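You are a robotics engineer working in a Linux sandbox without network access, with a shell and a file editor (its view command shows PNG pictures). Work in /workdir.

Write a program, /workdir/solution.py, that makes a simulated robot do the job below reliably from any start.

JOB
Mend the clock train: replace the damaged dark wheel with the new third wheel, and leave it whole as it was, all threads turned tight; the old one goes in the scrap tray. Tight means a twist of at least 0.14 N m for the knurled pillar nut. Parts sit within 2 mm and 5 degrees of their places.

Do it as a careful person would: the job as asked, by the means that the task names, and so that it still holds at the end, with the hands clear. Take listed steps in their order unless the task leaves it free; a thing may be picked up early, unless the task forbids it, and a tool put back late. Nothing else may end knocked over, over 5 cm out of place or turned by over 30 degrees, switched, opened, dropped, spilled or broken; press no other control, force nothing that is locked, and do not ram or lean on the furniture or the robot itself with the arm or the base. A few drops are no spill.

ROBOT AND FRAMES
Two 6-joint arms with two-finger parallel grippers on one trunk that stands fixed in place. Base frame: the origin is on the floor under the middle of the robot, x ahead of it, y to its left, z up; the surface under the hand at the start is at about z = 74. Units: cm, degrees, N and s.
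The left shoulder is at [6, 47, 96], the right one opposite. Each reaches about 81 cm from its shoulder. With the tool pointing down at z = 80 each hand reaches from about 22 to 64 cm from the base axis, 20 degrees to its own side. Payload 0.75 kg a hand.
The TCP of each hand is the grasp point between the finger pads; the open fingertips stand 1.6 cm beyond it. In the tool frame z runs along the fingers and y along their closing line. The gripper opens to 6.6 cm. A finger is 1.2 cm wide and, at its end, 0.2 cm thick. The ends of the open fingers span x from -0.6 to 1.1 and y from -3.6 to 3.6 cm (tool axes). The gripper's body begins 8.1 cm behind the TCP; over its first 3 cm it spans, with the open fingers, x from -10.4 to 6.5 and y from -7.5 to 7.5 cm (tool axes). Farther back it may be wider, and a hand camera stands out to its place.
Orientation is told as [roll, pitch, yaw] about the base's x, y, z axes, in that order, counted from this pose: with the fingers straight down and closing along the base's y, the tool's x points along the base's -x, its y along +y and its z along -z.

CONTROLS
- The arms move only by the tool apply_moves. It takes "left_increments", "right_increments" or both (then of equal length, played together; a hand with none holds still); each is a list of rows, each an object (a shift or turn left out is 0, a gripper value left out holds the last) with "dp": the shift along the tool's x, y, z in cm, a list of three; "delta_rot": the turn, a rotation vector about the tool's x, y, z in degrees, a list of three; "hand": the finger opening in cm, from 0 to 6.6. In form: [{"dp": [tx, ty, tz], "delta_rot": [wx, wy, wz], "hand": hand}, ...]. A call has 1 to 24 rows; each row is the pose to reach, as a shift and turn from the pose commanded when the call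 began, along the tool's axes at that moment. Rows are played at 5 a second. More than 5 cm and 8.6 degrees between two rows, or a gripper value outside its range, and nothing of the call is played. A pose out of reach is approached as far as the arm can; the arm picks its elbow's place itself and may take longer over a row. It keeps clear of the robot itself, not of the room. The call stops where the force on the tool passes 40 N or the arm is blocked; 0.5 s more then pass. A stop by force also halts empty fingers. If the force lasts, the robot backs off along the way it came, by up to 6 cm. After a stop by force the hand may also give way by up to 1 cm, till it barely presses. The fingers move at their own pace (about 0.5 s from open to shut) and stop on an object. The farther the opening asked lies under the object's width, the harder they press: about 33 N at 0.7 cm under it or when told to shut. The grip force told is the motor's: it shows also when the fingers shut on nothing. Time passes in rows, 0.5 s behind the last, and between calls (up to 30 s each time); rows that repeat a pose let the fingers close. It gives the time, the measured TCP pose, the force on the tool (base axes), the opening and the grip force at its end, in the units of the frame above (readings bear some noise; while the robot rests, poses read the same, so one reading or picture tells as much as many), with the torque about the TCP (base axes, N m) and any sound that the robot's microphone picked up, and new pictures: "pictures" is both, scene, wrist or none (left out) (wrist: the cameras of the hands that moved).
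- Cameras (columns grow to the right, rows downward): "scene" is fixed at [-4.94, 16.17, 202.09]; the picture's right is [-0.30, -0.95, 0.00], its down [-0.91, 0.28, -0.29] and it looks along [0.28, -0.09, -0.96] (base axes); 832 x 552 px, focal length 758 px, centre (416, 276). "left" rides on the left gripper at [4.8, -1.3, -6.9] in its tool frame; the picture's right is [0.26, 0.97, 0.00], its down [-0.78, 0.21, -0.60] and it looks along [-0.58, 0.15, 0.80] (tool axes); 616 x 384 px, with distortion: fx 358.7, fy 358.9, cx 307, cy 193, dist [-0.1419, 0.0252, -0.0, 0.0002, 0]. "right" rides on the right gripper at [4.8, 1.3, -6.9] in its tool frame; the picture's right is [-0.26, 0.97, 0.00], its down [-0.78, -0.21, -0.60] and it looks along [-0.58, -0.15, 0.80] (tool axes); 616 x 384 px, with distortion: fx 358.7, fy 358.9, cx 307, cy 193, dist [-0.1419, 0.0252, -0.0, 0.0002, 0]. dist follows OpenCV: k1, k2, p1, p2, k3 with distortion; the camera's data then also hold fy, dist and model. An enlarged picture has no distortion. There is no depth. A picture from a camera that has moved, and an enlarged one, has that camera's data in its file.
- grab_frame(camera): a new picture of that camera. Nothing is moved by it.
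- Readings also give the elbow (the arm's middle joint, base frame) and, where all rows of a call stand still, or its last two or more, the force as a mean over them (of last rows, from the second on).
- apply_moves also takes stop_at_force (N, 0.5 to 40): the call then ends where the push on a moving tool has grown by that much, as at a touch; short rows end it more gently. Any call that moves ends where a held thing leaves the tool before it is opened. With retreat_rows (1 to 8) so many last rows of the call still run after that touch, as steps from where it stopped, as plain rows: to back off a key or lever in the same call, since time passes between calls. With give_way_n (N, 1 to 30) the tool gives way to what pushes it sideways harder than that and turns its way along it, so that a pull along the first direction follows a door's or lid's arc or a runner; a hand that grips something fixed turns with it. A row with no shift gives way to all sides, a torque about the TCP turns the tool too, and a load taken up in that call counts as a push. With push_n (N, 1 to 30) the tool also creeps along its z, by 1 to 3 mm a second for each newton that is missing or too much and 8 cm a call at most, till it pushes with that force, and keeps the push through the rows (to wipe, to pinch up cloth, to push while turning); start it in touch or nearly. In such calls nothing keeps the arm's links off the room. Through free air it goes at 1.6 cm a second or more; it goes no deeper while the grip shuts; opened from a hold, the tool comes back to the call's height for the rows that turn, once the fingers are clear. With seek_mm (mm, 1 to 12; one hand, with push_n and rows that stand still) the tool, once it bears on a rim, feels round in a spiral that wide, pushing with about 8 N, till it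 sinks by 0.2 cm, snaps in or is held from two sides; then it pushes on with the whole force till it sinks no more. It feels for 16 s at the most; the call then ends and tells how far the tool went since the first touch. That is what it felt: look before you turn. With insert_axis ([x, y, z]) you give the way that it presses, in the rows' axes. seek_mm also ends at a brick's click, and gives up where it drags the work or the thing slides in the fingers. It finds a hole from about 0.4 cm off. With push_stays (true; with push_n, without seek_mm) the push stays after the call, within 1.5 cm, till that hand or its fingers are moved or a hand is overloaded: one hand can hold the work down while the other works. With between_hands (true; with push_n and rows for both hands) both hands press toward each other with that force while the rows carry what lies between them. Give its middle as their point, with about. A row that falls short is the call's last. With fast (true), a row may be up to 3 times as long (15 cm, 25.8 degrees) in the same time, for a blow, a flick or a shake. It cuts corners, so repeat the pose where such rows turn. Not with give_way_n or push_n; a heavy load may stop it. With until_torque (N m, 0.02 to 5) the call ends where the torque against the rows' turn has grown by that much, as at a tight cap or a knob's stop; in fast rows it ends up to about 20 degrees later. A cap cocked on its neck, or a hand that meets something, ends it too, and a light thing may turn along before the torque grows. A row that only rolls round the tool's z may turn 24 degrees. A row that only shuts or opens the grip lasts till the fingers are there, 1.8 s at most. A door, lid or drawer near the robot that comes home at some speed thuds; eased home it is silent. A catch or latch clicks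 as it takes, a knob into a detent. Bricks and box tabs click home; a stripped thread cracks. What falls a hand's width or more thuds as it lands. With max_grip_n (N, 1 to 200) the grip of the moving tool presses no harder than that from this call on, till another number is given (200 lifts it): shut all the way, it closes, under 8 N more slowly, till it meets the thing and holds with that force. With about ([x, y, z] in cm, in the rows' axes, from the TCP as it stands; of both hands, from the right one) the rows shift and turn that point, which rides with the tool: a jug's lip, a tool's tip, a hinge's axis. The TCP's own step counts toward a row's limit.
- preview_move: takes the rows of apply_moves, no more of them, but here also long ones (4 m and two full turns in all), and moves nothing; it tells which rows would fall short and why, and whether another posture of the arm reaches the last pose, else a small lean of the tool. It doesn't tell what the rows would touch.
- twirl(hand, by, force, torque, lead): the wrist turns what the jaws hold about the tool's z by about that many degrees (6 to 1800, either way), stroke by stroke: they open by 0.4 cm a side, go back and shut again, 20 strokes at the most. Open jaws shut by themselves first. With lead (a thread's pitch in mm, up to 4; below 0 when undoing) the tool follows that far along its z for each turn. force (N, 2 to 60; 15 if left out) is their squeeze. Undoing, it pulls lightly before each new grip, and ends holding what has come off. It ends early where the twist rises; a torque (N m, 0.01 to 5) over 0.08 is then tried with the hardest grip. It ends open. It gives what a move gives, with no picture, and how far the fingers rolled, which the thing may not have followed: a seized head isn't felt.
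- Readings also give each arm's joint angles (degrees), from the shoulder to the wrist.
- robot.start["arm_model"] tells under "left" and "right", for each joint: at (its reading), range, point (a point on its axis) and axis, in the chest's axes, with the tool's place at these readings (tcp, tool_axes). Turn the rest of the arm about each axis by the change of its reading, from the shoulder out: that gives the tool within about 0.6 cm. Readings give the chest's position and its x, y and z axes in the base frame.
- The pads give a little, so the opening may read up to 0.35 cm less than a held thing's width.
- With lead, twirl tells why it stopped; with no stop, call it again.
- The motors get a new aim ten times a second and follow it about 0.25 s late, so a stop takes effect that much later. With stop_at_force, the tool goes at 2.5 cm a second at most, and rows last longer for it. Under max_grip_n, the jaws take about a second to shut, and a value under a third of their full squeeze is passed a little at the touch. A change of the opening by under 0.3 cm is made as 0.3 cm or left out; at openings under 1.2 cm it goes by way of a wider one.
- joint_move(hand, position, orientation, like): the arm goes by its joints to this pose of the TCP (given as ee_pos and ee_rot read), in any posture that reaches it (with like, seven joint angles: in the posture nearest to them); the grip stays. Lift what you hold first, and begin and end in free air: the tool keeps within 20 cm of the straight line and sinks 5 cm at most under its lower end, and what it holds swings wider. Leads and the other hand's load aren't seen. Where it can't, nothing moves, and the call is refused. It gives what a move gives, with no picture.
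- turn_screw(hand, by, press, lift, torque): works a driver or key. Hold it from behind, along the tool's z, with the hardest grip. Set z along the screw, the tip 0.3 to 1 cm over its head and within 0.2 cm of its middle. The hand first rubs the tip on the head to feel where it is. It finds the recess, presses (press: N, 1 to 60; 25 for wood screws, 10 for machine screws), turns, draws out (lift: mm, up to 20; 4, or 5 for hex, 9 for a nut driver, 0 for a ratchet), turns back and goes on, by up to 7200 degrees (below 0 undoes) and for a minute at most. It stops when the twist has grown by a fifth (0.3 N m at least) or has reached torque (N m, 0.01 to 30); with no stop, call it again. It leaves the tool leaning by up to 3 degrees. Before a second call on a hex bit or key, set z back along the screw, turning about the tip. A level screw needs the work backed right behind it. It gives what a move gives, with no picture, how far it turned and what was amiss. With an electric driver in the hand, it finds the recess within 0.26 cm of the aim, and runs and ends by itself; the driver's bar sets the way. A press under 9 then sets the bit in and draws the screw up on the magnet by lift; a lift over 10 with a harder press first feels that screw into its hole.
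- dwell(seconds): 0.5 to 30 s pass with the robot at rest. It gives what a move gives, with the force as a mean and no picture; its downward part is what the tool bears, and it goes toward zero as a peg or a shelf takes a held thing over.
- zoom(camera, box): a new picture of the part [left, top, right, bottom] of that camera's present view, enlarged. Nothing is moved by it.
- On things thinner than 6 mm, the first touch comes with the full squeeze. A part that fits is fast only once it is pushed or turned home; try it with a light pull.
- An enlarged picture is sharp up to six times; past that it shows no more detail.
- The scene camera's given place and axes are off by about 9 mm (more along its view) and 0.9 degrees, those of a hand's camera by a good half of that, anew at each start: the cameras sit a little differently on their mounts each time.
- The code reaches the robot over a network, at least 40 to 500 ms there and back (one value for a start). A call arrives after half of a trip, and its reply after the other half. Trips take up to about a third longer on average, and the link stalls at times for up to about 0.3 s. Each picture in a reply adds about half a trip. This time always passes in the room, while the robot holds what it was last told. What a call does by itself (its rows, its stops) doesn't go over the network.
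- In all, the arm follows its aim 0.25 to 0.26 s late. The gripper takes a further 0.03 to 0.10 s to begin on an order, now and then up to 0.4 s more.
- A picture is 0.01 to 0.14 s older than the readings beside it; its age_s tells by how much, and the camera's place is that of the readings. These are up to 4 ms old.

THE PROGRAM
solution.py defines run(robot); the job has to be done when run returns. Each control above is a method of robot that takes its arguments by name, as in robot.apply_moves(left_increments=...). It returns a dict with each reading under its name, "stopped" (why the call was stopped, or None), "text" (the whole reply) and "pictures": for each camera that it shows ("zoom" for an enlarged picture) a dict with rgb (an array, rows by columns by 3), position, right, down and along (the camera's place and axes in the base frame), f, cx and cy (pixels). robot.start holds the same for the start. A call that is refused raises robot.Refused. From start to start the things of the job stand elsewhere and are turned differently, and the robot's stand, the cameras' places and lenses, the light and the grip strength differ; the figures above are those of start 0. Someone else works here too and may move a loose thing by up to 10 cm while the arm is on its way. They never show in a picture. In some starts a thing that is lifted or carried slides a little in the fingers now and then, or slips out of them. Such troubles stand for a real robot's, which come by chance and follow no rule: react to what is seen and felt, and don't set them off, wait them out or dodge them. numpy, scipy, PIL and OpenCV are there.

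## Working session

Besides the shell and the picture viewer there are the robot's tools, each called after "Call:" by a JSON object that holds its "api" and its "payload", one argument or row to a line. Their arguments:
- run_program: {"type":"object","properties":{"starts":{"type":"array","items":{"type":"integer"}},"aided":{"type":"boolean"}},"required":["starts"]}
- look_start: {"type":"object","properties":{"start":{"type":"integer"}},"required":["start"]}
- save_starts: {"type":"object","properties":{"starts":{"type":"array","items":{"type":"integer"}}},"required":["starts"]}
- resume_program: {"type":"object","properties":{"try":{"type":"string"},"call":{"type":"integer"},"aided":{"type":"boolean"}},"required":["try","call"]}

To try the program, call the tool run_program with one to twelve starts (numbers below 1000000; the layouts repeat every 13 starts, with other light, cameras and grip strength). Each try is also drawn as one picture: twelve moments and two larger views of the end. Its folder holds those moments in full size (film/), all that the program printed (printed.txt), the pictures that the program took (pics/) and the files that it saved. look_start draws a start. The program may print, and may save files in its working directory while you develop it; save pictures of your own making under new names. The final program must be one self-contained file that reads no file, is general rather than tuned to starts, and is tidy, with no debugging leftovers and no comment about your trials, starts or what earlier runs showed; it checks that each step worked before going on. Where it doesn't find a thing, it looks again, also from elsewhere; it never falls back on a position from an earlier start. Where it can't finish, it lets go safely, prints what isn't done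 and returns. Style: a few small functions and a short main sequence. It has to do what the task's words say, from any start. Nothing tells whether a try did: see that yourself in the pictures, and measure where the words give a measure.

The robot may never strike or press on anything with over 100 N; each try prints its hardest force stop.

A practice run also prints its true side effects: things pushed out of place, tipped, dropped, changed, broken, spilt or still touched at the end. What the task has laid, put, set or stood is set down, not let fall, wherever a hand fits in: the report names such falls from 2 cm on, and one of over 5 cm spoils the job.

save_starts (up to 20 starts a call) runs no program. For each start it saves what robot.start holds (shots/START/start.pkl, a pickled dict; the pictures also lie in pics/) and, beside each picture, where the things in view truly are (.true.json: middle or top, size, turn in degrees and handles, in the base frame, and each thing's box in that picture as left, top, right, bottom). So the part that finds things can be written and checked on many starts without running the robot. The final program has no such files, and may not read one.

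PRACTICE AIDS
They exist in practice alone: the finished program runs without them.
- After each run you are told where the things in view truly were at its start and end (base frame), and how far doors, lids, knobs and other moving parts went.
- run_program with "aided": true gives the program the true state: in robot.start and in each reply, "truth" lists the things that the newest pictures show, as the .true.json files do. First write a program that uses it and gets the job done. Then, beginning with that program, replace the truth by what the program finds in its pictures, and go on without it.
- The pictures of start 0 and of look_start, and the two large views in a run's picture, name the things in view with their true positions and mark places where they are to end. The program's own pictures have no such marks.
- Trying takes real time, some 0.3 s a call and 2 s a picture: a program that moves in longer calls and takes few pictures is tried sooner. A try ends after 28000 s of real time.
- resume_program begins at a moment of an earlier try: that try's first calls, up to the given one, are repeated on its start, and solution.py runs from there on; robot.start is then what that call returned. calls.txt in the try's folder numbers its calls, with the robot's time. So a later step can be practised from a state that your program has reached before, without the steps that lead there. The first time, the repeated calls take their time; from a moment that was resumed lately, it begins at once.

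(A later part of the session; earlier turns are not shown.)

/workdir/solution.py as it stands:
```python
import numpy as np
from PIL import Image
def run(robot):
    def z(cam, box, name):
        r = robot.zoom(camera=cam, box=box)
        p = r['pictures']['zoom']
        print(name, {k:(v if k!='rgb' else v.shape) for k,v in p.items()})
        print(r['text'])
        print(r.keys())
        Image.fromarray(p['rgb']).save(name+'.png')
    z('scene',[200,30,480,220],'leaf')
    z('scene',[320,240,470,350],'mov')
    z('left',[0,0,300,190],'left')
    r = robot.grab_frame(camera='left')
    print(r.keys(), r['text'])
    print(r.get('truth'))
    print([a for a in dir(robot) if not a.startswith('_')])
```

Call:
{"api": "run_program", "payload": {
  "starts": [1],
  "aided": true
}}

```text
start 1: the program ran to its end; ended at 2 s after 4 calls; force stops 0; side effects: none; picture: runs/003_start1/film.png
truly, at the start (base frame, cm): spring barrel middle [38.5, 8.2, 78.9], turned -90.0 degrees; centre wheel middle [38.5, 4.5, 78.9], turned -90.0 degrees; third wheel middle [46.3, -2.5, 75.8], turned 167.0 degrees; escape wheel middle [38.5, -1.6, 78.9], turned -90.0 degrees; train bridge middle [38.5, 4.0, 81.8], turned -90.0 degrees; knurled pillar nut middle [38.5, 12.7, 82.7], turned -90.0 degrees; knurled pillar nut middle [38.5, -4.7, 82.7], turned -90.0 degrees; damaged dark wheel middle [38.5, 1.2, 78.9], turned -90.0 degrees; scrap top [35.5, -16.5, 74.4], turned -90.0 degrees; wheel block middle [36.0, 23.0, 75.0], turned -90.0 degrees; scrap tray middle [35.5, -16.5, 75.2], turned -90.0 degrees; leaflet middle [68.1, 7.6, 87.3], turned -86.0 degrees; sweep hand middle [25.5, 43.5, 76.1], turned -90.0 degrees
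truly, at the end (base frame, cm): spring barrel middle [38.5, 8.2, 78.9], turned -90.0 degrees; centre wheel middle [38.5, 4.5, 78.9], turned -90.0 degrees; third wheel middle [46.3, -2.5, 75.8], turned 167.0 degrees; escape wheel middle [38.5, -1.6, 78.9], turned -90.0 degrees; train bridge middle [38.5, 4.0, 81.8], turned -90.0 degrees; knurled pillar nut middle [38.5, 12.7, 82.7], turned -90.0 degrees; knurled pillar nut middle [38.5, -4.7, 82.7], turned -90.0 degrees; damaged dark wheel middle [38.5, 1.2, 78.9], turned -90.0 degrees; scrap top [35.5, -16.5, 74.4], turned -90.0 degrees; wheel block middle [36.0, 23.0, 75.0], turned -90.0 degrees; scrap tray middle [35.5, -16.5, 75.2], turned -90.0 degrees; leaflet middle [68.1, 7.6, 87.3], turned -86.0 degrees; sweep hand middle [25.5, 43.5, 76.1], turned -90.0 degrees
ay([-0.8995,  0.1512, -0.41  ]), 'along': array([ 0.4043, -0.068 , -0.9121]), 'f': 3805.3, 'cx': 521.4, 'cy': 180.7, 'age_s': 0.031, 'rgb': (552, 832, 3)}
5.02 times; it has an f, cx and cy of its own
dict_keys(['stopped', 'text', '5.02 times; it has an f, cx and cy of its own', 'truth', 'pictures'])
left {'position': array([ 27.9 ,  12.59, 111.53]), 'right': array([-0.2536,  0.9671,  0.0201]), 'down': array([0.7842, 0.1933, 0.5897]), 'along': array([ 0.5664,  0.1653, -0.8074]), 'f': 615.9, 'cx': 624.5, 'cy': 390.0, 'age_s': 0.041, 'rgb': (385, 616, 3)}
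1.72 times; it has an f, cx and cy of its own
dict_keys(['stopped', 'text', '1.72 times; it has an f, cx and cy of its own', 'truth', 'pictures'])
dict_keys(['stopped', 'text', 'taken', 'truth', 'pictures']) taken
[{'name': 'spring barrel', 'centre': [38.5, 8.2, 78.9], 'size': [6.2, 6.2, 6.6], 'yaw': -90.0, 'tilt': 0, 'foot_top_z': [75.6, 82.2]}, {'name': 'centre wheel', 'centre': [38.5, 4.5, 78.9], 'size': [5.2, 5.2, 6.6], 'yaw': -90.0, 'tilt': 0, 'foot_top_z': [75.6, 82.2]}, {'name': 'third wheel', 'centre': [46.3, -2.5, 75.8], 'size': [4.4, 4.4, 6.6], 'yaw': 167.0, 'tilt': 59, 'foot_top_z': [71.7, 79.9]}, {'name': 'escape wheel', 'centre': [38.5, -1.6, 78.9], 'size': [3.3, 3.3, 6.6], 'yaw': -90.0, 'tilt': 0, 'foot_top_z': [75.6, 82.2]}, {'name': 'train bridge', 'centre': [38.5, 4.0, 81.8], 'size': [19.4, 2.0, 0.4], 'yaw': -90.0, 'tilt': 0, 'foot_top_z': [81.6, 82.0]}, {'name': 'knurled pillar nut', 'centre': [38.5, 12.7, 82.7], 'size': [2.1, 2.1, 1.3], 'yaw': -90.0, 'tilt': 0, 'foot_top_z': [82.0, 83.3]}, {'name': 'knurled pillar nut', 'centre': [38.5, -4.7, 82.7], 'size': [2.1, 2.1, 1.3], 'yaw': -90.0, 'tilt': 0, 'foot_top_z': [82.0, 83.3]}, {'name': 'damaged dark wheel', 'centre': [38.5, 1.2, 78.9], 'size': [4.4, 4.4, 6.6], 'yaw': -90.0, 'tilt': 0, 'foot_top_z': [75.6, 82.2]}, {'name': 'scrap', 'top': [35.5, -16.5, 74.4], 'size': [10.4, 12.4], 'yaw': -90.0}, {'name': 'wheel block', 'centre': [36.0, 23.0, 75.0], 'size': [6.4, 15.0, 2.0], 'yaw': -90.0, 'tilt': 0, 'foot_top_z': [74.0, 76.0]}, {'name': 'scrap tray', 'centre': [35.5, -16.5, 75.2], 'size': [11.0, 13.0, 2.4], 'yaw': -90.0, 'tilt': 0, 'foot_top_z': [74.0, 76.4]}, {'name': 'leaflet', 'centre': [68.1, 7.6, 87.3], 'size': [42.0, 19.3, 26.5], 'yaw': -86.0, 'tilt': 0, 'foot_top_z': [74.0, 100.5]}, {'name': 'sweep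 hand', 'centre': [25.5, 43.5, 76.1], 'size': [0.9, 7.0, 0.4], 'yaw': -90.0, 'tilt': 0, 'foot_top_z': [75.9, 76.3]}]
['Refused', 'start']
```

```bash
cd /workdir; ls -R runs/003_start1; cat runs/003_start1/calls.txt; cat runs/003_start1/printed.txt | head -5
```

```text
runs/003_start1:
calls.txt
film
film.png
leaf.png
left.png
mov.png
pics
printed.txt
solution.py

runs/003_start1/film:
00_0s.png
01_0s.png
02_0s.png
03_0s.png
04_0s.png
05_0s.png
06_2s.png
07_2s.png
08_2s.png
09_2s.png
10_2s.png
11_2s.png

runs/003_start1/pics:
000_left.json
000_left.png
000_right.json
000_right.png
000_scene.json
000_scene.png
001_zoom.json
001_zoom.png
002_zoom.json
002_zoom.png
003_zoom.json
003_zoom.png
004_left.json
004_left.png
1 0.1 s zoom
2 0.5 s zoom
3 1.0 s zoom
4 1.3 s grab_frame
leaf {'position': array([-10.14,   7.24, 198.22]), 'right': array([-0.1658, -0.9862,  0.    ]), 'down': array([-0.8995,  0.1512, -0.41  ]), 'along': array([ 0.4043, -0.068 , -0.9121]), 'f': 2203.1, 'cx': 636.8, 'cy': 714.7, 'age_s': 0.023, 'rgb': (552, 832, 3)}
2.91 times; it has an f, cx and cy of its own
dict_keys(['stopped', 'text', '2.91 times; it has an f, cx and cy of its own', 'truth', 'pictures'])
mov {'position': array([-10.14,   7.24, 198.22]), 'right': array([-0.1658, -0.9862,  0.    ]), 'down': array([-0.8995,  0.1512, -0.41  ]), 'along': array([ 0.4043, -0.068 , -0.9121]), 'f': 3805.3, 'cx': 521.4, 'cy': 180.7, 'age_s': 0.031, 'rgb': (552, 832, 3)}
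5.02 times; it has an f, cx and cy of its own
```

View /workdir/runs/003_start1/leaf.png

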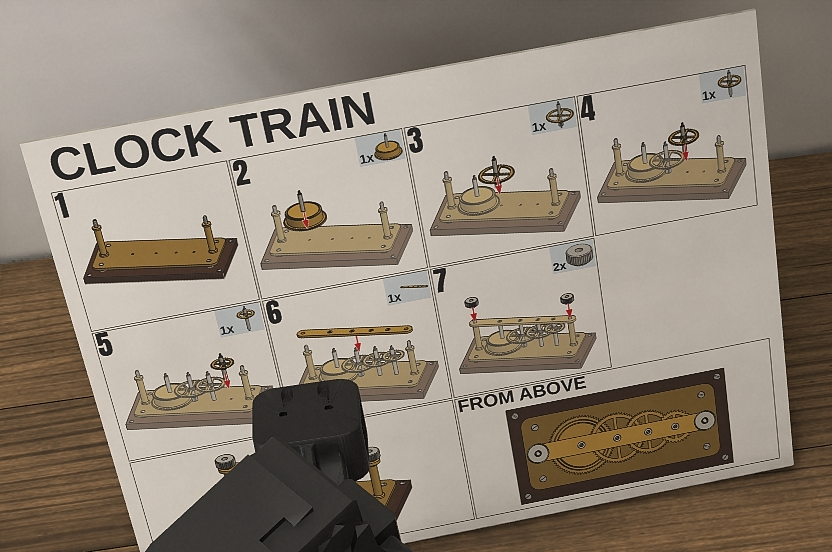

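View /workdir/runs/003_start1/mov.png

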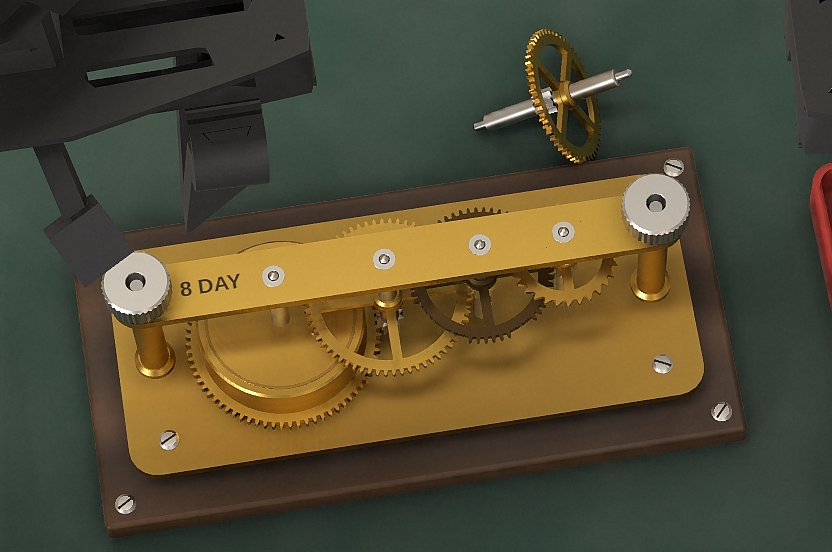

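```bash
cd /workdir; python3 -c "
import json,pickle,numpy as np
np.set_printoptions(precision=1,suppress=True)
for s in range(13):
    d=json.load(open(f'shots/{s}/pics/000_scene.true.json'))
    st=pickle.load(open(f'shots/{s}/start.pkl','rb'))
    am=st['arm_model']
    print('---',s,st['left_ee_rot'],st['right_ee_rot'])
    for h in ('left','right'):
        P=np.array(am[h]['point']); 
        print(h,P[1],round(np.linalg.norm(P[3]-P[1]),2),round(np.linalg.norm(P[5]-P[3]),2),round(np.linalg.norm(am[h]['tcp']-P[5]),2),end=' | ')
        for t in d['things']:
            if t['name'] in('knurled pillar nut','third wheel','scrap tray','wheel block','damaged dark wheel'):
                print(t['name'][:5],round(np.linalg.norm(np.array(t['centre'][:2])-P[1][:2]),1),end=' ')
        print()
"
```

```text
--- 0 [0.9, 0.7, -0.2] [-1.0, 0.7, 0.4]
left [ 6. 47.  0.] 30.59 29.99 19.98 | third 38.9 knurl 47.3 knurl 61.1 damag 56.1 scrap 70.0 wheel 38.4 
right [  6. -47.   0.] 30.59 29.99 19.97 | third 68.6 knurl 68.0 knurl 53.3 damag 58.2 scrap 42.4 wheel 76.2 
--- 1 [1.0, 0.8, -0.1] [-1.0, 0.6, 0.2]
left [ 6. 47.  0.] 30.59 30.0 19.96 | third 63.8 knurl 47.3 knurl 61.1 damag 56.2 wheel 38.4 scrap 70.0 
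right [  6. -47.   0.] 30.59 30.0 19.97 | third 60.0 knurl 68.0 knurl 53.3 damag 58.1 wheel 76.2 scrap 42.4 
--- 2 [1.0, 0.8, -0.1] [-0.8, 0.9, 0.3]
left [ 6. 47.  0.] 30.58 30.0 19.98 | third 53.1 knurl 72.5 knurl 74.5 damag 73.3 scrap 75.2 wheel 61.6 
right [  6. -47.   0.] 30.58 30.0 19.97 | third 79.0 knurl 67.0 knurl 49.7 damag 55.6 scrap 37.6 wheel 75.9 
--- 3 [1.1, 0.8, -0.3] [-0.6, 1.0, 0.1]
left [ 6. 47.  0.] 30.58 30.0 19.98 | third 58.9 knurl 72.5 knurl 74.5 damag 73.3 scrap 75.2 wheel 70.8 
right [  6. -47.   0.] 30.59 30.01 19.97 | third 69.4 knurl 67.0 knurl 49.7 damag 55.6 scrap 37.6 wheel 77.0 
--- 4 [0.9, 0.6, -0.2] [-1.0, 0.8, 0.3]
left [ 6. 47.  0.] 30.59 30.01 19.97 | third 43.4 knurl 47.3 knurl 61.1 damag 56.2 scrap 70.6 wheel 38.4 
right [  6. -47.   0.] 30.59 30.0 19.98 | third 61.1 knurl 68.0 knurl 53.3 damag 58.1 scrap 49.9 wheel 76.2 
--- 5 [1.0, 0.8, -0.2] [-1.0, 0.8, 0.2]
left [ 6. 47.  0.] 30.58 30.0 19.98 | third 36.4 knurl 54.9 knurl 69.7 damag 64.6 wheel 45.3 scrap 79.2 
right [  6. -47.   0.] 30.59 30.0 19.97 | third 75.7 knurl 59.4 knurl 45.8 damag 50.2 wheel 67.1 scrap 35.9 
--- 6 [0.9, 0.7, -0.1] [-0.8, 0.8, 0.3]
left [ 6. 47.  0.] 30.58 29.99 19.97 | third 57.8 knurl 47.3 knurl 61.1 damag 56.1 scrap 70.0 wheel 38.4 
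right [  6. -47.   0.] 30.58 30.0 19.97 | third 67.9 knurl 68.0 knurl 53.3 damag 58.2 scrap 42.4 wheel 76.2 
--- 7 [1.2, 0.8, -0.3] [-0.2, 1.1, 0.0]
left [ 6. 47.  0.] 30.58 30.0 19.98 | third 61.4 knurl 72.6 knurl 75.8 damag 74.3 scrap 80.5 wheel 70.2 
right [  6. -47.   0.] 30.59 30.0 19.97 | third 57.6 knurl 62.0 knurl 44.7 damag 50.6 scrap 36.6 wheel 72.1 
--- 8 [1.2, 0.6, -0.3] [-0.2, 1.0, 0.0]
left [ 6. 47.  0.] 30.58 30.01 19.98 | third 69.3 knurl 72.6 knurl 75.8 damag 74.3 scrap 77.4 wheel 70.2 
right [  6. -47.   0.] 30.58 30.0 19.97 | third 40.4 knurl 62.0 knurl 44.7 damag 50.6 scrap 32.6 wheel 72.1 
--- 9 [1.2, 0.7, -0.3] [-0.7, 0.8, 0.1]
left [ 6. 47.  0.] 30.59 30.0 19.97 | third 64.6 knurl 72.6 knurl 75.8 damag 74.3 scrap 80.8 wheel 70.2 
right [  6. -47.   0.] 30.58 30.0 19.97 | third 49.9 knurl 62.0 knurl 44.7 damag 50.6 scrap 35.8 wheel 72.1 
--- 10 [1.1, 0.6, -0.3] [-0.7, 0.9, 0.1]
left [ 6. 47.  0.] 30.59 30.0 19.98 | third 64.9 knurl 72.5 knurl 74.5 damag 73.3 scrap 75.2 
right [  6. -47.   0.] 30.59 29.99 19.97 | third 65.9 knurl 67.0 knurl 49.7 damag 55.6 scrap 37.6 
--- 11 [1.0, 0.8, -0.1] [-1.1, 0.7, 0.3]
left [ 6. 47.  0.] 30.59 29.99 19.97 | third 54.8 knurl 47.3 knurl 61.1 damag 56.1 wheel 38.4 scrap 70.0 
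right [  6. -47.   0.] 30.58 30.01 19.97 | third 66.3 knurl 68.0 knurl 53.3 damag 58.2 wheel 76.2 scrap 42.4 
--- 12 [0.9, 0.7, -0.1] [-1.0, 0.9, 0.4]
left [ 6. 47.  0.] 30.59 30.0 19.97 | third 52.3 knurl 47.3 knurl 61.1 damag 56.2 scrap 70.0 wheel 38.4 
right [  6. -47.   0.] 30.58 30.01 19.98 | third 77.0 knurl 68.0 knurl 53.3 damag 58.1 scrap 42.4 wheel 76.2 
```

```bash
mkdir -p /workdir/dev; cd /workdir
cat > dev/base0.py <<'EOF'
import numpy as np, pickle
from scipy.spatial.transform import Rotation as Rot
from PIL import Image
np.set_printoptions(precision=2, suppress=True, linewidth=200)
R0 = np.diag([-1., 1, -1])
def pose(p, rpy):
    T = np.eye(4); T[:3,:3] = Rot.from_euler('xyz', rpy, degrees=True).as_matrix() @ R0; T[:3,3] = p; return T
def rpy(T): return Rot.from_matrix(T[:3,:3] @ R0).as_euler('xyz', degrees=True)
LOG=[]
class Arm:
    def __init__(s, robot, hand):
        s.r, s.h = robot, hand
        s.last = robot.start
        s.cmd = s.meas()
    def meas(s): return pose(s.last[s.h+'_ee_pos'], s.last[s.h+'_ee_rot'])
    def note(s, tag=''):
        r=s.last
        LOG.append(dict(tag=tag,hand=s.h,cmd=s.cmd.copy(),rep={k:v for k,v in r.items() if k!='pictures'}))
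        print(tag, 't',r['time'],'cmd', s.cmd[:3,3], rpy(s.cmd), 'err', s.meas()[:3,3]-s.cmd[:3,3], np.array(r[s.h+'_ee_rot'])-rpy(s.cmd), 'F', r[s.h+'_wrist_force'], r[s.h+'_ft_torque'],'gap',r[s.h+'_finger_gap'],r[s.h+'_grasp_force'], r['stopped'])
    def jump(s, T):
        s.last = s.r.joint_move(hand=s.h, position=list(T[:3,3]), orientation=list(rpy(T))); s.cmd = T.copy(); s.note('jump')
    def rows(s, Ts, hand=None, tag='', **kw):
        rows=[]
        for T in Ts:
            D = np.linalg.inv(s.cmd) @ T
            row = dict(dp=D[:3,3].tolist(), delta_rot=Rot.from_matrix(D[:3,:3]).as_rotvec(degrees=True).tolist())
            if hand is not None: row['hand']=hand
            rows.append(row)
        s.last = s.r.apply_moves(**{s.h+'_increments': rows}, **kw); s.cmd = Ts[-1].copy(); s.note(tag)
        return s.last
    def go(s, T, step=3., rstep=7., hold=0, **kw):
        rv = Rot.from_matrix(T[:3,:3] @ s.cmd[:3,:3].T).as_rotvec(); dp = T[:3,3]-s.cmd[:3,3]
        n = int(max(1, np.ceil(np.linalg.norm(dp)/step), np.ceil(np.degrees(np.linalg.norm(rv))/rstep)))
        Ts=[]
        for i in range(1,n+1):
            X=np.eye(4); X[:3,:3]=Rot.from_rotvec(rv*i/n).as_matrix()@s.cmd[:3,:3]; X[:3,3]=s.cmd[:3,3]+dp*i/n; Ts.append(X)
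        Ts+= [T]*hold
        for i in range(0,len(Ts),24): r=s.rows(Ts[i:i+24], **kw)
        return r
    def shift(s, d, **kw):
        T=s.cmd.copy(); T[:3,3]+=d; return s.go(T, **kw)
def savelog(): pickle.dump(LOG, open('log.pkl','wb'))
EOF
cat dev/base0.py > solution.py; cat >> solution.py <<'EOF'
def run(robot):
    a = Arm(robot,'right')
    a.jump(pose([35,-10,98],[0,0,0])); print(a.last['text'])
    a.go(pose([37,-8,90],[0,0,0]),pictures='wrist'); print(a.last['text'])
    a.last=robot.dwell(seconds=2); a.note('dwell')
    for ax in range(3):
        for d in [.1]*8+[-.1]*16+[.1]*8:
            v=np.zeros(3); v[ax]=d
            a.shift(v,tag='ax%d'%ax)
    a.go(pose([37,-8,90],[0,0,0]),hand=0,hold=3,pictures='wrist')
    robot.zoom(camera='right',box=[200,60,400,185])
    a.go(pose([33,-8,80],[0,-50,0]),hand=6.6,pictures='wrist') if 0 else None
    a.go(pose([28,-8,90],[0,-40,0]),hand=6.6)
    a.go(pose([31,-8,82],[0,-55,0]),hand=6.6,pictures='both')
    robot.zoom(camera='right',box=[100,0,400,187])
    savelog()
EOF
```

```text
(no output)
```

Call:
{"api": "run_program", "payload": {
  "starts": [5],
  "aided": true
}}

```text
start 5: the program ran to its end; ended at 105 s after 104 calls; force stops 0; side effects: none; picture: runs/004_start5/film.png
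truly, at the start (base frame, cm): spring barrel middle [38.5, -1.8, 78.9], turned -90.0 degrees; centre wheel middle [38.5, -5.5, 78.9], turned -90.0 degrees; third wheel middle [33.7, 23.4, 75.7], turned 78.0 degrees; escape wheel middle [38.5, -11.6, 78.9], turned -90.0 degrees; train bridge middle [38.5, -6.0, 81.8], turned -90.0 degrees; knurled pillar nut middle [38.5, 2.7, 82.7], turned -90.0 degrees; knurled pillar nut middle [38.5, -14.7, 82.7], turned -90.0 degrees; damaged dark wheel middle [38.5, -8.8, 78.9], turned -90.0 degrees; scrap top [35.5, -26.5, 74.4], turned -90.0 degrees; wheel block middle [36.0, 13.0, 75.0], turned -90.0 degrees; scrap tray middle [35.5, -26.5, 75.2], turned -90.0 degrees; sweep hand middle [25.5, 33.5, 76.1], turned -90.0 degrees; long clock hand middle [25.9, 39.0, 76.0], turned -90.0 degrees; leaflet middle [65.5, -8.2, 87.3], turned -99.0 degrees; hands board middle [25.7, 43.0, 75.0], turned -90.0 degrees; short clock hand middle [25.0, 44.5, 76.0], turned -90.0 degrees
truly, at the end (base frame, cm): spring barrel middle [38.5, -1.8, 78.9], turned -90.0 degrees; centre wheel middle [38.5, -5.5, 78.9], turned -90.0 degrees; third wheel middle [33.7, 23.4, 75.7], turned 78.0 degrees; escape wheel middle [38.5, -11.6, 78.9], turned -90.0 degrees; train bridge middle [38.5, -6.0, 81.8], turned -90.0 degrees; knurled pillar nut middle [38.5, 2.7, 82.7], turned -90.0 degrees; knurled pillar nut middle [38.5, -14.7, 82.7], turned -90.0 degrees; damaged dark wheel middle [38.5, -8.8, 78.9], turned -90.0 degrees; scrap top [35.5, -26.5, 74.4], turned -90.0 degrees; scrap tray middle [35.5, -26.5, 75.2], turned -90.0 degrees; wheel block middle [36.0, 13.0, 75.0], turned -90.0 degrees; leaflet middle [65.5, -8.2, 87.3], turned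 -99.0 degrees; sweep hand middle [25.5, 33.5, 76.1], turned -90.0 degrees; long clock hand middle [25.9, 39.0, 76.0], turned -90.0 degrees; hands board middle [25.7, 43.0, 75.0], turned -90.0 degrees; short clock hand middle [25.0, 44.5, 76.0], turned -90.0 degrees
.] err [-0.01 -0.25 -0.57] [-0.7  0.6 -0.1] F [0.3, -0.6, 0.9] [-0.03, -0.02, 0.0] gap 6.59 0.1 None
ax2 t 85.7 cmd [37.  -8.  89.7] [0. 0. 0.] err [ 0.01 -0.21 -0.51] [-0.6  0.5 -0.1] F [0.1, -1.3, 0.7] [-0.06, 0.05, 0.04] gap 6.59 0.0 None
ax2 t 86.7 cmd [37.  -8.  89.6] [0. 0. 0.] err [-0.01 -0.21 -0.53] [-0.5  0.5  0. ] F [0.5, 0.3, 0.7] [-0.01, 0.03, 0.02] gap 6.59 0.0 None
ax2 t 87.7 cmd [37.  -8.  89.5] [0. 0. 0.] err [-0.02 -0.22 -0.48] [-0.6  0.5  0. ] F [-0.1, -0.5, 1.1] [-0.01, 0.01, 0.0] gap 6.59 0.1 None
ax2 t 88.6 cmd [37.  -8.  89.4] [0. 0. 0.] err [-0.02 -0.23 -0.5 ] [-0.5  0.5  0. ] F [1.3, 1.3, 0.9] [-0.04, 0.03, -0.01] gap 6.59 0.0 None
ax2 t 89.6 cmd [37.  -8.  89.3] [0. 0. 0.] err [-0.03 -0.24 -0.64] [-0.7  0.6  0. ] F [-0.6, -1.3, 0.4] [0.0, 0.01, 0.0] gap 6.59 0.1 None
ax2 t 90.5 cmd [37.  -8.  89.2] [0. 0. 0.] err [-0.04 -0.24 -0.55] [-0.7  0.6  0. ] F [-0.1, -0.3, 0.6] [-0.05, 0.01, 0.02] gap 6.59 0.0 None
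ax2 t 91.4 cmd [37.  -8.  89.3] [0. 0. 0.] err [-0.04 -0.24 -0.67] [-0.7  0.6  0. ] F [0.1, 0.9, 1.5] [-0.06, 0.03, 0.01] gap 6.59 0.0 None
ax2 t 92.4 cmd [37.  -8.  89.4] [0. 0. 0.] err [-0.06 -0.26 -0.78] [-0.8  0.7  0. ] F [-0.1, -1.2, 0.1] [0.01, -0.06, 0.01] gap 6.59 0.0 None
ax2 t 93.4 cmd [37.  -8.  89.5] [0. 0. 0.] err [-0.07 -0.26 -0.89] [-0.8  0.7  0. ] F [-0.7, -0.7, 1.0] [0.02, -0.02, 0.02] gap 6.59 0.1 None
ax2 t 94.3 cmd [37.  -8.  89.6] [0. 0. 0.] err [-0.13 -0.32 -0.99] [-1.   0.9  0. ] F [-1.4, -1.6, 0.0] [0.03, 0.03, -0.01] gap 6.59 0.1 None
ax2 t 95.2 cmd [37.  -8.  89.7] [0. 0. 0.] err [-0.16 -0.35 -1.09] [-1.1  0.9  0. ] F [-0.9, -2.0, -0.3] [-0.01, -0.02, 0.03] gap 6.59 0.0 None
ax2 t 96.2 cmd [37.  -8.  89.8] [0. 0. 0.] err [-0.21 -0.4  -1.2 ] [-1.3  1.   0. ] F [-2.2, -2.2, -0.3] [0.03, -0.01, 0.05] gap 6.59 0.1 None
ax2 t 97.2 cmd [37.  -8.  89.9] [0. 0. 0.] err [-0.2  -0.39 -1.29] [-1.2  1.   0. ] F [-2.0, -2.2, -0.8] [0.01, -0.03, 0.08] gap 6.59 0.1 None
ax2 t 98.1 cmd [37. -8. 90.] [0. 0. 0.] err [-0.22 -0.41 -1.38] [-1.3  1.1  0. ] F [-1.1, -2.1, -0.6] [0.03, -0.07, -0.03] gap 6.59 0.0 None
 t 100.1 cmd [37. -8. 90.] [0. 0. 0.] err [-0.22 -0.43 -1.28] [-1.3  1.1 -0.1] F [-1.4, -1.8, -1.4] [0.01, -0.07, 0.0] gap 0.0 17.1 None
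 t 102.6 cmd [28. -8. 90.] [  0. -40.   0.] err [-0.1  -0.04 -1.39] [-1.9  1.   1.2] F [0.6, 3.3, -0.8] [0.01, 0.03, 0.02] gap 6.55 0.1 None
 t 104.0 cmd [31. -8. 82.] [  0. -55.   0.] err [ 0.04 -0.22 -0.44] [-1.1  0.9  0.7] F [0.6, 0.2, 2.2] [-0.01, 0.0, 0.06] gap 6.55 0.0 None
```

```bash
cd /workdir; cat runs/004_start5/printed.txt | head -130 | cut -c1-150 | sed 's/\[0. 0. 0.\] //; s/gap.*//' | awk 'NR<36 || 1' | cut -c1-110; ls runs/004_start5/pics
```

```text
jump t 1.1 cmd [ 35. -10.  98.] err [-0.1  -0.57 -0.88] [-1.3  1.   0. ] F [-2.4, -3.9, -1.2] [-0.08, -0.02, 0
time: 1.1
left_ee_pos: [33.31, 11.75, 100.94]
left_ee_rot: [1.2, 1.0, -0.2]
left_wrist_force: [-1.7, 1.4, -0.2]
left_ft_torque: [-0.01, -0.02, 0.0]
left_finger_
left_grasp_force: 0.1
left_joint angles: [52.2, 18.6, 0.0, 74.6, 0.1, 88.5, 52.0]
left_elbow: [15.28, 34.99, 122.52]
right_ee_pos: [34.9, -10.57, 97.12]
right_ee_rot: [-1.3, 1.0, 0.0]
right_wrist_force: [-2.4, -3.9, -1.2]
right_ft_torque: [-0.08, -0.02, 0.03]
right_finger_
right_grasp_force: 0.0
right_joint angles: [51.6, 23.4, 0.0, 74.4, 0.0, 83.9, 51.6]
right_elbow: [16.8, -33.41, 121.19]
chest position: [-0.01, -0.0, 96.02]
chest axes: [[1.0, 0.0, 0.0], [0.0, 1.0, 0.0], [0.0, 0.0, 1.0]]
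 t 2.5 cmd [37. -8. 90.] err [-0.26 -0.26 -0.54] [-0.8  0.6 -0.1] F [-1.1, -1.2, 1.3] [-0.05, -0.02, -0.01] 
time: 2.5
left_ee_pos: [33.31, 11.74, 100.94]
left_ee_rot: [1.2, 1.0, -0.2]
left_wrist_force: [-1.8, 1.6, -0.5]
left_ft_torque: [-0.02, -0.04, 0.01]
left_finger_
left_grasp_force: 0.0
left_joint angles: [52.2, 18.6, 0.0, 74.6, 0.1, 88.5, 52.0]
left_elbow: [15.28, 34.99, 122.52]
right_ee_pos: [36.74, -8.26, 89.46]
right_ee_rot: [-0.8, 0.6, -0.1]
right_wrist_force: [-1.1, -1.2, 1.3]
right_ft_torque: [-0.05, -0.02, -0.01]
right_finger_
right_grasp_force: 0.0
right_joint angles: [51.6, 32.4, 0.0, 74.4, 0.0, 74.3, 51.6]
right_elbow: [19.1, -30.51, 118.07]
right joints allow a turn about the tool's z of: [120.0, -220.0]
chest position: [-0.01, -0.0, 96.02]
chest axes: [[1.0, 0.0, 0.0], [0.0, 1.0, 0.0], [0.0, 0.0, 1.0]]
dwell t 5.4 cmd [37. -8. 90.] err [-0.23 -0.21 -0.62] [-0.8  0.6  0. ] F [-0.4, -0.3, 0.5] [-0.04, 0.04, 0.02]
ax0 t 6.3 cmd [37.1 -8.  90. ] err [-0.33 -0.21 -0.64] [-0.8  0.6  0. ] F [-2.4, -2.0, 1.0] [0.01, -0.04, 0.01
ax0 t 7.3 cmd [37.2 -8.  90. ] err [-0.47 -0.26 -0.87] [-1.1  0.9  0. ] F [-2.6, -3.7, -0.1] [0.03, -0.07, -0.
ax0 t 8.3 cmd [37.3 -8.  90. ] err [-0.55 -0.24 -0.89] [-1.1  0.9  0. ] F [-3.4, -4.0, -0.6] [0.01, -0.02, 0.0
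ax0 t 9.3 cmd [37.4 -8.  90. ] err [-0.58 -0.21 -0.81] [-1.1  0.9  0.1] F [-3.8, -4.2, 0.0] [0.02, -0.04, -0.0
ax0 t 10.2 cmd [37.5 -8.  90. ] err [-0.6  -0.27 -0.8 ] [-1.1  0.9  0.1] F [-2.9, -3.8, -0.3] [0.01, -0.04, -0
ax0 t 11.2 cmd [37.6 -8.  90. ] err [-0.6  -0.23 -0.86] [-1.1  0.9  0.1] F [-3.4, -5.1, -0.8] [0.03, -0.03, -0
ax0 t 12.1 cmd [37.7 -8.  90. ] err [-0.61 -0.21 -0.9 ] [-1.1  0.9  0.1] F [-2.3, -2.5, -0.5] [-0.01, -0.03, 0
ax0 t 13.1 cmd [37.8 -8.  90. ] err [-0.56 -0.23 -0.91] [-1.1  0.9  0. ] F [-2.5, -3.7, -1.2] [0.05, -0.06, -0
ax0 t 14.1 cmd [37.7 -8.  90. ] err [-0.45 -0.23 -0.91] [-1.1  0.9  0. ] F [-1.1, -2.5, -0.3] [-0.02, 0.04, -0
ax0 t 15.1 cmd [37.6 -8.  90. ] err [-0.31 -0.19 -0.91] [-1.   0.8  0. ] F [-0.5, 0.6, 1.2] [-0.06, 0.05, -0.0
ax0 t 16.0 cmd [37.5 -8.  90. ] err [-0.21 -0.19 -0.92] [-1.   0.8  0. ] F [0.9, 1.6, 0.3] [0.02, -0.02, -0.03
ax0 t 17.0 cmd [37.4 -8.  90. ] err [-0.12 -0.19 -0.99] [-1.   0.8  0. ] F [2.1, 2.2, 0.3] [-0.04, 0.0, -0.01]
ax0 t 17.9 cmd [37.3 -8.  90. ] err [-0.09 -0.25 -1.13] [-1.1  0.9  0. ] F [2.8, 2.9, 0.0] [-0.04, 0.03, -0.03
ax0 t 18.9 cmd [37.2 -8.  90. ] err [-0.01 -0.27 -1.16] [-1.2  0.9  0. ] F [2.6, 3.5, 0.2] [-0.04, -0.04, 0.01
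ax0 t 19.8 cmd [37.1 -8.  90. ] err [ 0.04 -0.35 -1.29] [-1.2  1.   0. ] F [2.6, 1.6, 0.6] [-0.04, -0.03, 0.04
ax0 t 20.8 cmd [37. -8. 90.] err [ 0.1  -0.4  -1.39] [-1.3  1.1 -0.1] F [2.5, 4.1, 0.8] [-0.02, 0.0, 0.01] 
ax0 t 21.8 cmd [36.9 -8.  90. ] err [ 0.17 -0.42 -1.42] [-1.4  1.1 -0.1] F [3.0, 3.0, 0.6] [-0.03, 0.03, 0.07]
ax0 t 22.7 cmd [36.8 -8.  90. ] err [ 0.15 -0.49 -1.61] [-1.5  1.2 -0.1] F [2.7, 3.3, -0.4] [-0.03, -0.01, 0.0
ax0 t 23.7 cmd [36.7 -8.  90. ] err [ 0.08 -0.45 -1.65] [-1.6  1.3 -0.1] F [3.9, 4.9, 0.4] [-0.06, 0.03, 0.02]
ax0 t 24.8 cmd [36.6 -8.  90. ] err [ 0.03 -0.44 -1.79] [-1.6  1.3 -0.1] F [4.0, 3.8, -0.3] [-0.01, 0.02, 0.04
ax0 t 25.7 cmd [36.5 -8.  90. ] err [ 0.06 -0.49 -1.78] [-1.6  1.3 -0.1] F [3.5, 3.5, -0.2] [-0.05, 0.03, 0.05
ax0 t 26.7 cmd [36.4 -8.  90. ] err [ 0.11 -0.45 -1.71] [-1.6  1.3 -0.1] F [4.3, 3.7, -0.8] [0.01, -0.01, 0.05
ax0 t 27.7 cmd [36.3 -8.  90. ] err [ 0.1  -0.38 -1.72] [-1.6  1.3 -0.1] F [3.4, 4.4, 0.0] [-0.02, 0.02, 0.04]
ax0 t 28.7 cmd [36.2 -8.  90. ] err [ 0.08 -0.43 -1.72] [-1.6  1.3 -0.1] F [3.3, 4.9, -0.4] [-0.08, 0.07, 0.02
ax0 t 29.6 cmd [36.3 -8.  90. ] err [-0.04 -0.44 -1.72] [-1.6  1.3 -0.1] F [3.8, 3.8, -0.4] [-0.07, 0.04, 0.01
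ax0 t 30.6 cmd [36.4 -8.  90. ] err [-0.15 -0.44 -1.71] [-1.6  1.3 -0.1] F [2.6, 3.0, -0.6] [0.01, 0.03, 0.03]
ax0 t 31.6 cmd [36.5 -8.  90. ] err [-0.25 -0.45 -1.7 ] [-1.6  1.3 -0.1] F [1.0, -0.1, -0.8] [0.04, 0.0, 0.04]
ax0 t 32.6 cmd [36.6 -8.  90. ] err [-0.36 -0.48 -1.67] [-1.7  1.4 -0.1] F [-0.8, -0.1, -1.5] [0.01, -0.03, -0
ax0 t 33.6 cmd [36.7 -8.  90. ] err [-0.41 -0.38 -1.53] [-1.6  1.3 -0.1] F [-2.1, -2.0, -0.6] [0.02, -0.03, 0.
ax0 t 34.5 cmd [36.8 -8.  90. ] err [-0.44 -0.32 -1.4 ] [-1.5  1.2 -0.1] F [-1.8, -2.1, -1.1] [0.04, -0.03, -0
ax0 t 35.5 cmd [36.9 -8.  90. ] err [-0.54 -0.32 -1.38] [-1.5  1.2 -0.1] F [-2.6, -2.2, -1.4] [0.02, -0.04, 0.
ax0 t 36.4 cmd [37. -8. 90.] err [-0.65 -0.32 -1.34] [-1.5  1.2  0.1] F [-3.0, -3.4, -0.7] [0.02, -0.03, -0.02
ax1 t 37.4 cmd [37.  -7.9 90. ] err [-0.55 -0.34 -1.15] [-1.4  1.1  0.1] F [-3.0, -3.3, -1.3] [0.02, -0.03, -0
ax1 t 38.4 cmd [37.  -7.8 90. ] err [-0.49 -0.42 -1.12] [-1.3  1.   0.1] F [-2.1, -3.8, 0.2] [0.06, -0.02, -0.
ax1 t 39.3 cmd [37.  -7.7 90. ] err [-0.4  -0.39 -0.89] [-1.1  0.9  0.1] F [-3.0, -3.5, -0.2] [0.01, 0.01, 0.0
ax1 t 40.3 cmd [37.  -7.6 90. ] err [-0.37 -0.44 -0.91] [-1.1  0.9  0.1] F [-1.8, -4.9, -1.1] [0.02, -0.03, 0.
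ax1 t 41.2 cmd [37.  -7.5 90. ] err [-0.29 -0.46 -0.93] [-1.1  0.9  0.1] F [-2.9, -4.4, 0.3] [0.05, -0.03, -0.
ax1 t 42.2 cmd [37.  -7.4 90. ] err [-0.26 -0.51 -0.89] [-1.1  0.9  0.1] F [-3.2, -4.1, 0.7] [0.03, -0.06, 0.0
ax1 t 43.1 cmd [37.  -7.3 90. ] err [-0.23 -0.56 -0.93] [-1.1  0.9  0.1] F [-3.7, -4.1, -0.3] [0.03, -0.06, 0.
ax1 t 44.1 cmd [37.  -7.2 90. ] err [-0.14 -0.56 -0.9 ] [-1.1  0.9  0.1] F [-3.8, -4.3, 0.2] [0.04, -0.03, 0.0
ax1 t 45.0 cmd [37.  -7.3 90. ] err [-0.11 -0.42 -0.89] [-1.   0.8  0.1] F [-0.1, -0.9, -0.3] [-0.01, 0.03, 0.
ax1 t 46.0 cmd [37.  -7.4 90. ] err [-0.11 -0.31 -0.9 ] [-1.   0.8  0.1] F [0.1, -0.2, 0.7] [-0.04, -0.02, 0.0
ax1 t 47.0 cmd [37.  -7.5 90. ] err [-0.14 -0.19 -0.96] [-1.   0.8  0.1] F [0.9, 1.9, 0.8] [-0.06, 0.02, -0.01
ax1 t 47.9 cmd [37.  -7.6 90. ] err [-0.15 -0.11 -0.98] [-1.   0.8  0.1] F [1.9, 2.2, 0.9] [-0.02, -0.01, -0.0
ax1 t 48.9 cmd [37.  -7.7 90. ] err [-0.19 -0.08 -1.1 ] [-1.1  0.9  0.1] F [1.6, 2.4, 0.1] [-0.07, 0.03, -0.01
ax1 t 49.8 cmd [37.  -7.8 90. ] err [-0.19  0.01 -1.12] [-1.1  0.9  0.1] F [2.0, 3.1, 0.4] [-0.01, 0.01, -0.05
ax1 t 50.8 cmd [37.  -7.9 90. ] err [-0.29 -0.02 -1.27] [-1.3  1.1  0. ] F [2.3, 3.8, 0.8] [-0.06, 0.05, -0.05
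ax1 t 51.7 cmd [37. -8. 90.] err [-0.29  0.06 -1.28] [-1.3  1.1  0. ] F [2.6, 3.5, 0.3] [-0.01, 0.02, -0.06] 
ax1 t 52.7 cmd [37.  -8.1 90. ] err [-0.41 -0.05 -1.65] [-1.6  1.3  0.1] F [2.8, 5.2, -0.3] [-0.04, 0.03, -0.0
ax1 t 53.7 cmd [37.  -8.2 90. ] err [-0.34 -0.07 -1.68] [-1.6  1.3  0.1] F [2.8, 4.9, -0.9] [-0.02, 0.03, -0.0
ax1 t 54.6 cmd [37.  -8.3 90. ] err [-0.36 -0.04 -1.73] [-1.6  1.3  0. ] F [3.8, 5.4, -0.3] [-0.05, 0.03, -0.0
ax1 t 55.7 cmd [37.  -8.4 90. ] err [-0.41 -0.05 -1.74] [-1.6  1.3  0.1] F [3.5, 4.1, -1.1] [0.02, -0.01, -0.0
ax1 t 56.7 cmd [37.  -8.5 90. ] err [-0.39  0.02 -1.73] [-1.6  1.3  0.1] F [3.2, 4.8, 0.2] [0.0, -0.02, -0.04]
ax1 t 57.6 cmd [37.  -8.6 90. ] err [-0.44 -0.   -1.71] [-1.6  1.3  0.1] F [2.9, 4.7, -0.6] [-0.04, 0.04, -0.0
ax1 t 58.6 cmd [37.  -8.7 90. ] err [-0.36 -0.03 -1.72] [-1.6  1.3  0. ] F [3.3, 4.6, -0.3] [-0.04, 0.03, -0.0
ax1 t 59.6 cmd [37.  -8.8 90. ] err [-0.41 -0.07 -1.7 ] [-1.6  1.3  0. ] F [3.2, 3.8, -1.1] [-0.04, 0.04, -0.0
ax1 t 60.5 cmd [37.  -8.7 90. ] err [-0.41 -0.18 -1.7 ] [-1.6  1.3  0. ] F [0.9, 2.7, -1.1] [0.03, -0.02, -0.0
ax1 t 61.5 cmd [37.  -8.6 90. ] err [-0.42 -0.3  -1.68] [-1.6  1.4  0. ] F [0.2, 0.8, -0.3] [0.03, -0.01, -0.0
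ax1 t 62.5 cmd [37.  -8.5 90. ] err [-0.43 -0.42 -1.66] [-1.7  1.4  0. ] F [0.4, 0.2, -1.0] [-0.02, -0.05, 0.0
ax1 t 63.5 cmd [37.  -8.4 90. ] err [-0.42 -0.52 -1.63] [-1.7  1.4  0. ] F [-1.1, -1.7, -0.6] [-0.02, 0.01, 0.
ax1 t 64.5 cmd [37.  -8.3 90. ] err [-0.36 -0.53 -1.5 ] [-1.6  1.3  0. ] F [-0.6, -2.4, -0.9] [0.03, -0.04, 0.
ax1 t 65.5 cmd [37.  -8.2 90. ] err [-0.32 -0.58 -1.39] [-1.5  1.3  0. ] F [-2.0, -2.7, -0.8] [0.05, -0.01, 0.
ax1 t 66.4 cmd [37.  -8.1 90. ] err [-0.25 -0.6  -1.23] [-1.4  1.2  0. ] F [-2.3, -2.4, -1.4] [0.0, -0.05, 0.0
ax1 t 67.5 cmd [37. -8. 90.] err [-0.14 -0.57 -1.04] [-1.2  1.  -0.1] F [-2.2, -3.2, -0.7] [0.01, -0.04, 0.02]
ax2 t 68.4 cmd [37.  -8.  90.1] err [-0.12 -0.52 -0.97] [-1.2  1.  -0.1] F [-2.9, -3.4, -0.5] [0.02, -0.04, 0.
ax2 t 69.4 cmd [37.  -8.  90.2] err [-0.13 -0.52 -1.06] [-1.2  1.  -0.1] F [-2.3, -3.3, -0.2] [0.03, 0.01, 0.0
ax2 t 70.5 cmd [37.  -8.  90.3] err [-0.16 -0.55 -1.14] [-1.3  1.1 -0.1] F [-1.9, -2.8, -0.7] [0.03, 0.0, 0.02
ax2 t 71.4 cmd [37.  -8.  90.4] err [-0.19 -0.54 -1.23] [-1.4  1.2 -0.1] F [-1.7, -2.8, -0.4] [0.02, -0.03, 0.
ax2 t 72.4 cmd [37.  -8.  90.5] err [-0.19 -0.53 -1.31] [-1.4  1.2 -0.1] F [-2.6, -1.8, -1.2] [0.06, -0.05, 0.
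ax2 t 73.3 cmd [37.  -8.  90.6] err [-0.22 -0.56 -1.39] [-1.5  1.2 -0.1] F [-1.3, -2.2, -1.0] [-0.01, 0.0, 0.0
ax2 t 74.3 cmd [37.  -8.  90.7] err [-0.15 -0.53 -1.33] [-1.4  1.2 -0.1] F [-2.8, -3.1, -0.4] [0.02, -0.04, 0.
ax2 t 75.2 cmd [37.  -8.  90.8] err [-0.17 -0.53 -1.41] [-1.5  1.2 -0.1] F [-0.6, -1.7, -0.6] [0.04, -0.03, 0.
ax2 t 76.2 cmd [37.  -8.  90.7] err [-0.16 -0.52 -1.3 ] [-1.4  1.2 -0.1] F [-1.2, -1.0, 0.3] [0.02, 0.01, 0.02
ax2 t 77.2 cmd [37.  -8.  90.6] err [-0.15 -0.5  -1.19] [-1.4  1.1 -0.1] F [-0.9, -1.4, 0.0] [-0.02, 0.02, 0.0
ax2 t 78.1 cmd [37.  -8.  90.5] err [-0.14 -0.44 -1.12] [-1.3  1.1 -0.1] F [-1.0, -1.2, -0.1] [-0.04, 0.0, 0.0
ax2 t 79.1 cmd [37.  -8.  90.4] err [-0.06 -0.39 -0.99] [-1.1  0.9 -0.1] F [0.2, 0.3, 1.1] [-0.06, 0.02, 0.0] 
ax2 t 80.0 cmd [37.  -8.  90.3] err [-0.04 -0.37 -0.9 ] [-1.   0.8 -0.1] F [1.2, 0.0, 0.3] [-0.04, 0.04, 0.0] 
ax2 t 81.0 cmd [37.  -8.  90.2] err [-0.05 -0.3  -0.81] [-0.9  0.8 -0.1] F [0.1, 0.8, 1.3] [-0.07, -0.01, -0.0
ax2 t 81.9 cmd [37.  -8.  90.1] err [-0.01 -0.25 -0.73] [-0.7  0.6 -0.1] F [1.3, 1.8, 0.8] [-0.06, 0.04, 0.02]
ax2 t 82.9 cmd [37. -8. 90.] err [-0.01 -0.25 -0.65] [-0.7  0.6 -0.1] F [0.8, 0.3, 1.1] [-0.06, 0.03, 0.04] 
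ax2 t 83.8 cmd [37.  -8.  89.9] err [ 0.   -0.24 -0.64] [-0.7  0.6 -0.1] F [1.1, 1.7, 1.3] [-0.06, 0.03, -0.02
ax2 t 84.8 cmd [37.  -8.  89.8] err [-0.01 -0.25 -0.57] [-0.7  0.6 -0.1] F [0.3, -0.6, 0.9] [-0.03, -0.02, 0.0
ax2 t 85.7 cmd [37.  -8.  89.7] err [ 0.01 -0.21 -0.51] [-0.6  0.5 -0.1] F [0.1, -1.3, 0.7] [-0.06, 0.05, 0.04
ax2 t 86.7 cmd [37.  -8.  89.6] err [-0.01 -0.21 -0.53] [-0.5  0.5  0. ] F [0.5, 0.3, 0.7] [-0.01, 0.03, 0.02]
ax2 t 87.7 cmd [37.  -8.  89.5] err [-0.02 -0.22 -0.48] [-0.6  0.5  0. ] F [-0.1, -0.5, 1.1] [-0.01, 0.01, 0.0
ax2 t 88.6 cmd [37.  -8.  89.4] err [-0.02 -0.23 -0.5 ] [-0.5  0.5  0. ] F [1.3, 1.3, 0.9] [-0.04, 0.03, -0.01
ax2 t 89.6 cmd [37.  -8.  89.3] err [-0.03 -0.24 -0.64] [-0.7  0.6  0. ] F [-0.6, -1.3, 0.4] [0.0, 0.01, 0.0] 
ax2 t 90.5 cmd [37.  -8.  89.2] err [-0.04 -0.24 -0.55] [-0.7  0.6  0. ] F [-0.1, -0.3, 0.6] [-0.05, 0.01, 0.0
000_left.json
000_left.png
000_right.json
000_right.png
000_scene.json
000_scene.png
002_right.json
002_right.png
117_right.json
117_right.png
118_zoom.json
118_zoom.png
120_right.json
120_right.png
120_scene.json
120_scene.png
121_zoom.json
121_zoom.png
```

```bash
cd /workdir; cat > dev/kin0.py <<'EOF'
import numpy as np, pickle
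from scipy.spatial.transform import Rotation as Rot
IDX=[0,1,3,4,5,6]
class Kin:
    def __init__(s, start, hand):
        m=start['arm_model'][hand]
        s.at=np.array(m['at'])[IDX]; s.rng=np.array(m['range'])[IDX]
        C=np.array(start['chest axes']).T; c=np.array(start['chest position'])
        s.pt=np.array(m['point'])[IDX]@C.T+c; s.ax=np.array(m['axis'])[IDX]@C.T
        s.ax/=np.linalg.norm(s.ax,axis=1)[:,None]
        s.T0=np.eye(4); s.T0[:3,:3]=Rot.from_matrix(C@np.array(m['tool_axes']).T).as_matrix(); s.T0[:3,3]=C@m['tcp']+c
    def fk(s,q,jac=False):
        T=np.eye(4); P=[];A=[]
        for p,a,d in zip(s.pt,s.ax,np.radians(q-s.at)):
            P.append(T[:3,:3]@p+T[:3,3]); A.append(T[:3,:3]@a)
            X=np.eye(4); X[:3,:3]=Rot.from_rotvec(a*d).as_matrix(); X[:3,3]=p-X[:3,:3]@p; T=T@X
        T=T@s.T0
        if not jac: return T
        A=np.array(A); J=np.vstack([np.cross(A,T[:3,3]-np.array(P)).T,A.T])
        return T,J
    def ik(s,T,q):
        q=np.array(q,float)
        for i in range(50):
            X,J=s.fk(q,True)
            e=np.r_[T[:3,3]-X[:3,3],Rot.from_matrix(T[:3,:3]@X[:3,:3].T).as_rotvec()]
            if np.abs(e).max()<1e-6: break
            d=np.degrees(np.linalg.lstsq(J,e,rcond=None)[0]); q+=d*min(1,15/np.abs(d).max())
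        return q
EOF
cat > dev/an1.py <<'EOF'
import sys; sys.path.insert(0,'dev')
from kin0 import *; from base0 import pose
import matplotlib; matplotlib.use('Agg'); import matplotlib.pyplot as plt
L=pickle.load(open('runs/004_start5/log.pkl','rb')); st=pickle.load(open('shots/5/start.pkl','rb'))
k=Kin(st,'right'); QC=[];QM=[];QR=[]
for l in L:
    r=l['rep']; q=np.array(r['right_joint angles'])[IDX]
    QR.append(q); QC.append(k.ik(l['cmd'],q)); QM.append(k.ik(pose(r['right_ee_pos'],r['right_ee_rot']),q))
QC,QM,QR=map(np.array,(QC,QM,QR))
print(np.abs(QM-QR).max(0))
f,ax=plt.subplots(6,1,figsize=(11,11))
for j in range(6):
    ax[j].plot(QC[1:-2,j],'.-'); ax[j].plot(QM[1:-2,j],'.-'); ax[j].plot(QR[1:-2,j],'.-'); ax[j].grid()
plt.tight_layout(); plt.savefig('pics/j.png',dpi=80)
print((QM-QC)[-2:])
EOF
python3 dev/an1.py; python3 -c "
from PIL import Image
W=Image.new('RGB',(1232,770))
for i,n in enumerate(['002_right','117_right','120_right','121_zoom']):
    W.paste(Image.open(f'runs/004_start5/pics/{n}.png'),((i%2)*616,(i//2)*385))
W.save('pics/a.png')"
```

```text
Traceback (most recent call last):
  File "/workdir/dev/an1.py", line 3, in <module>
    import matplotlib; matplotlib.use('Agg'); import matplotlib.pyplot as plt
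    ^^^^^^^^^^^^^^^^^
ModuleNotFoundError: No module named 'matplotlib'
```

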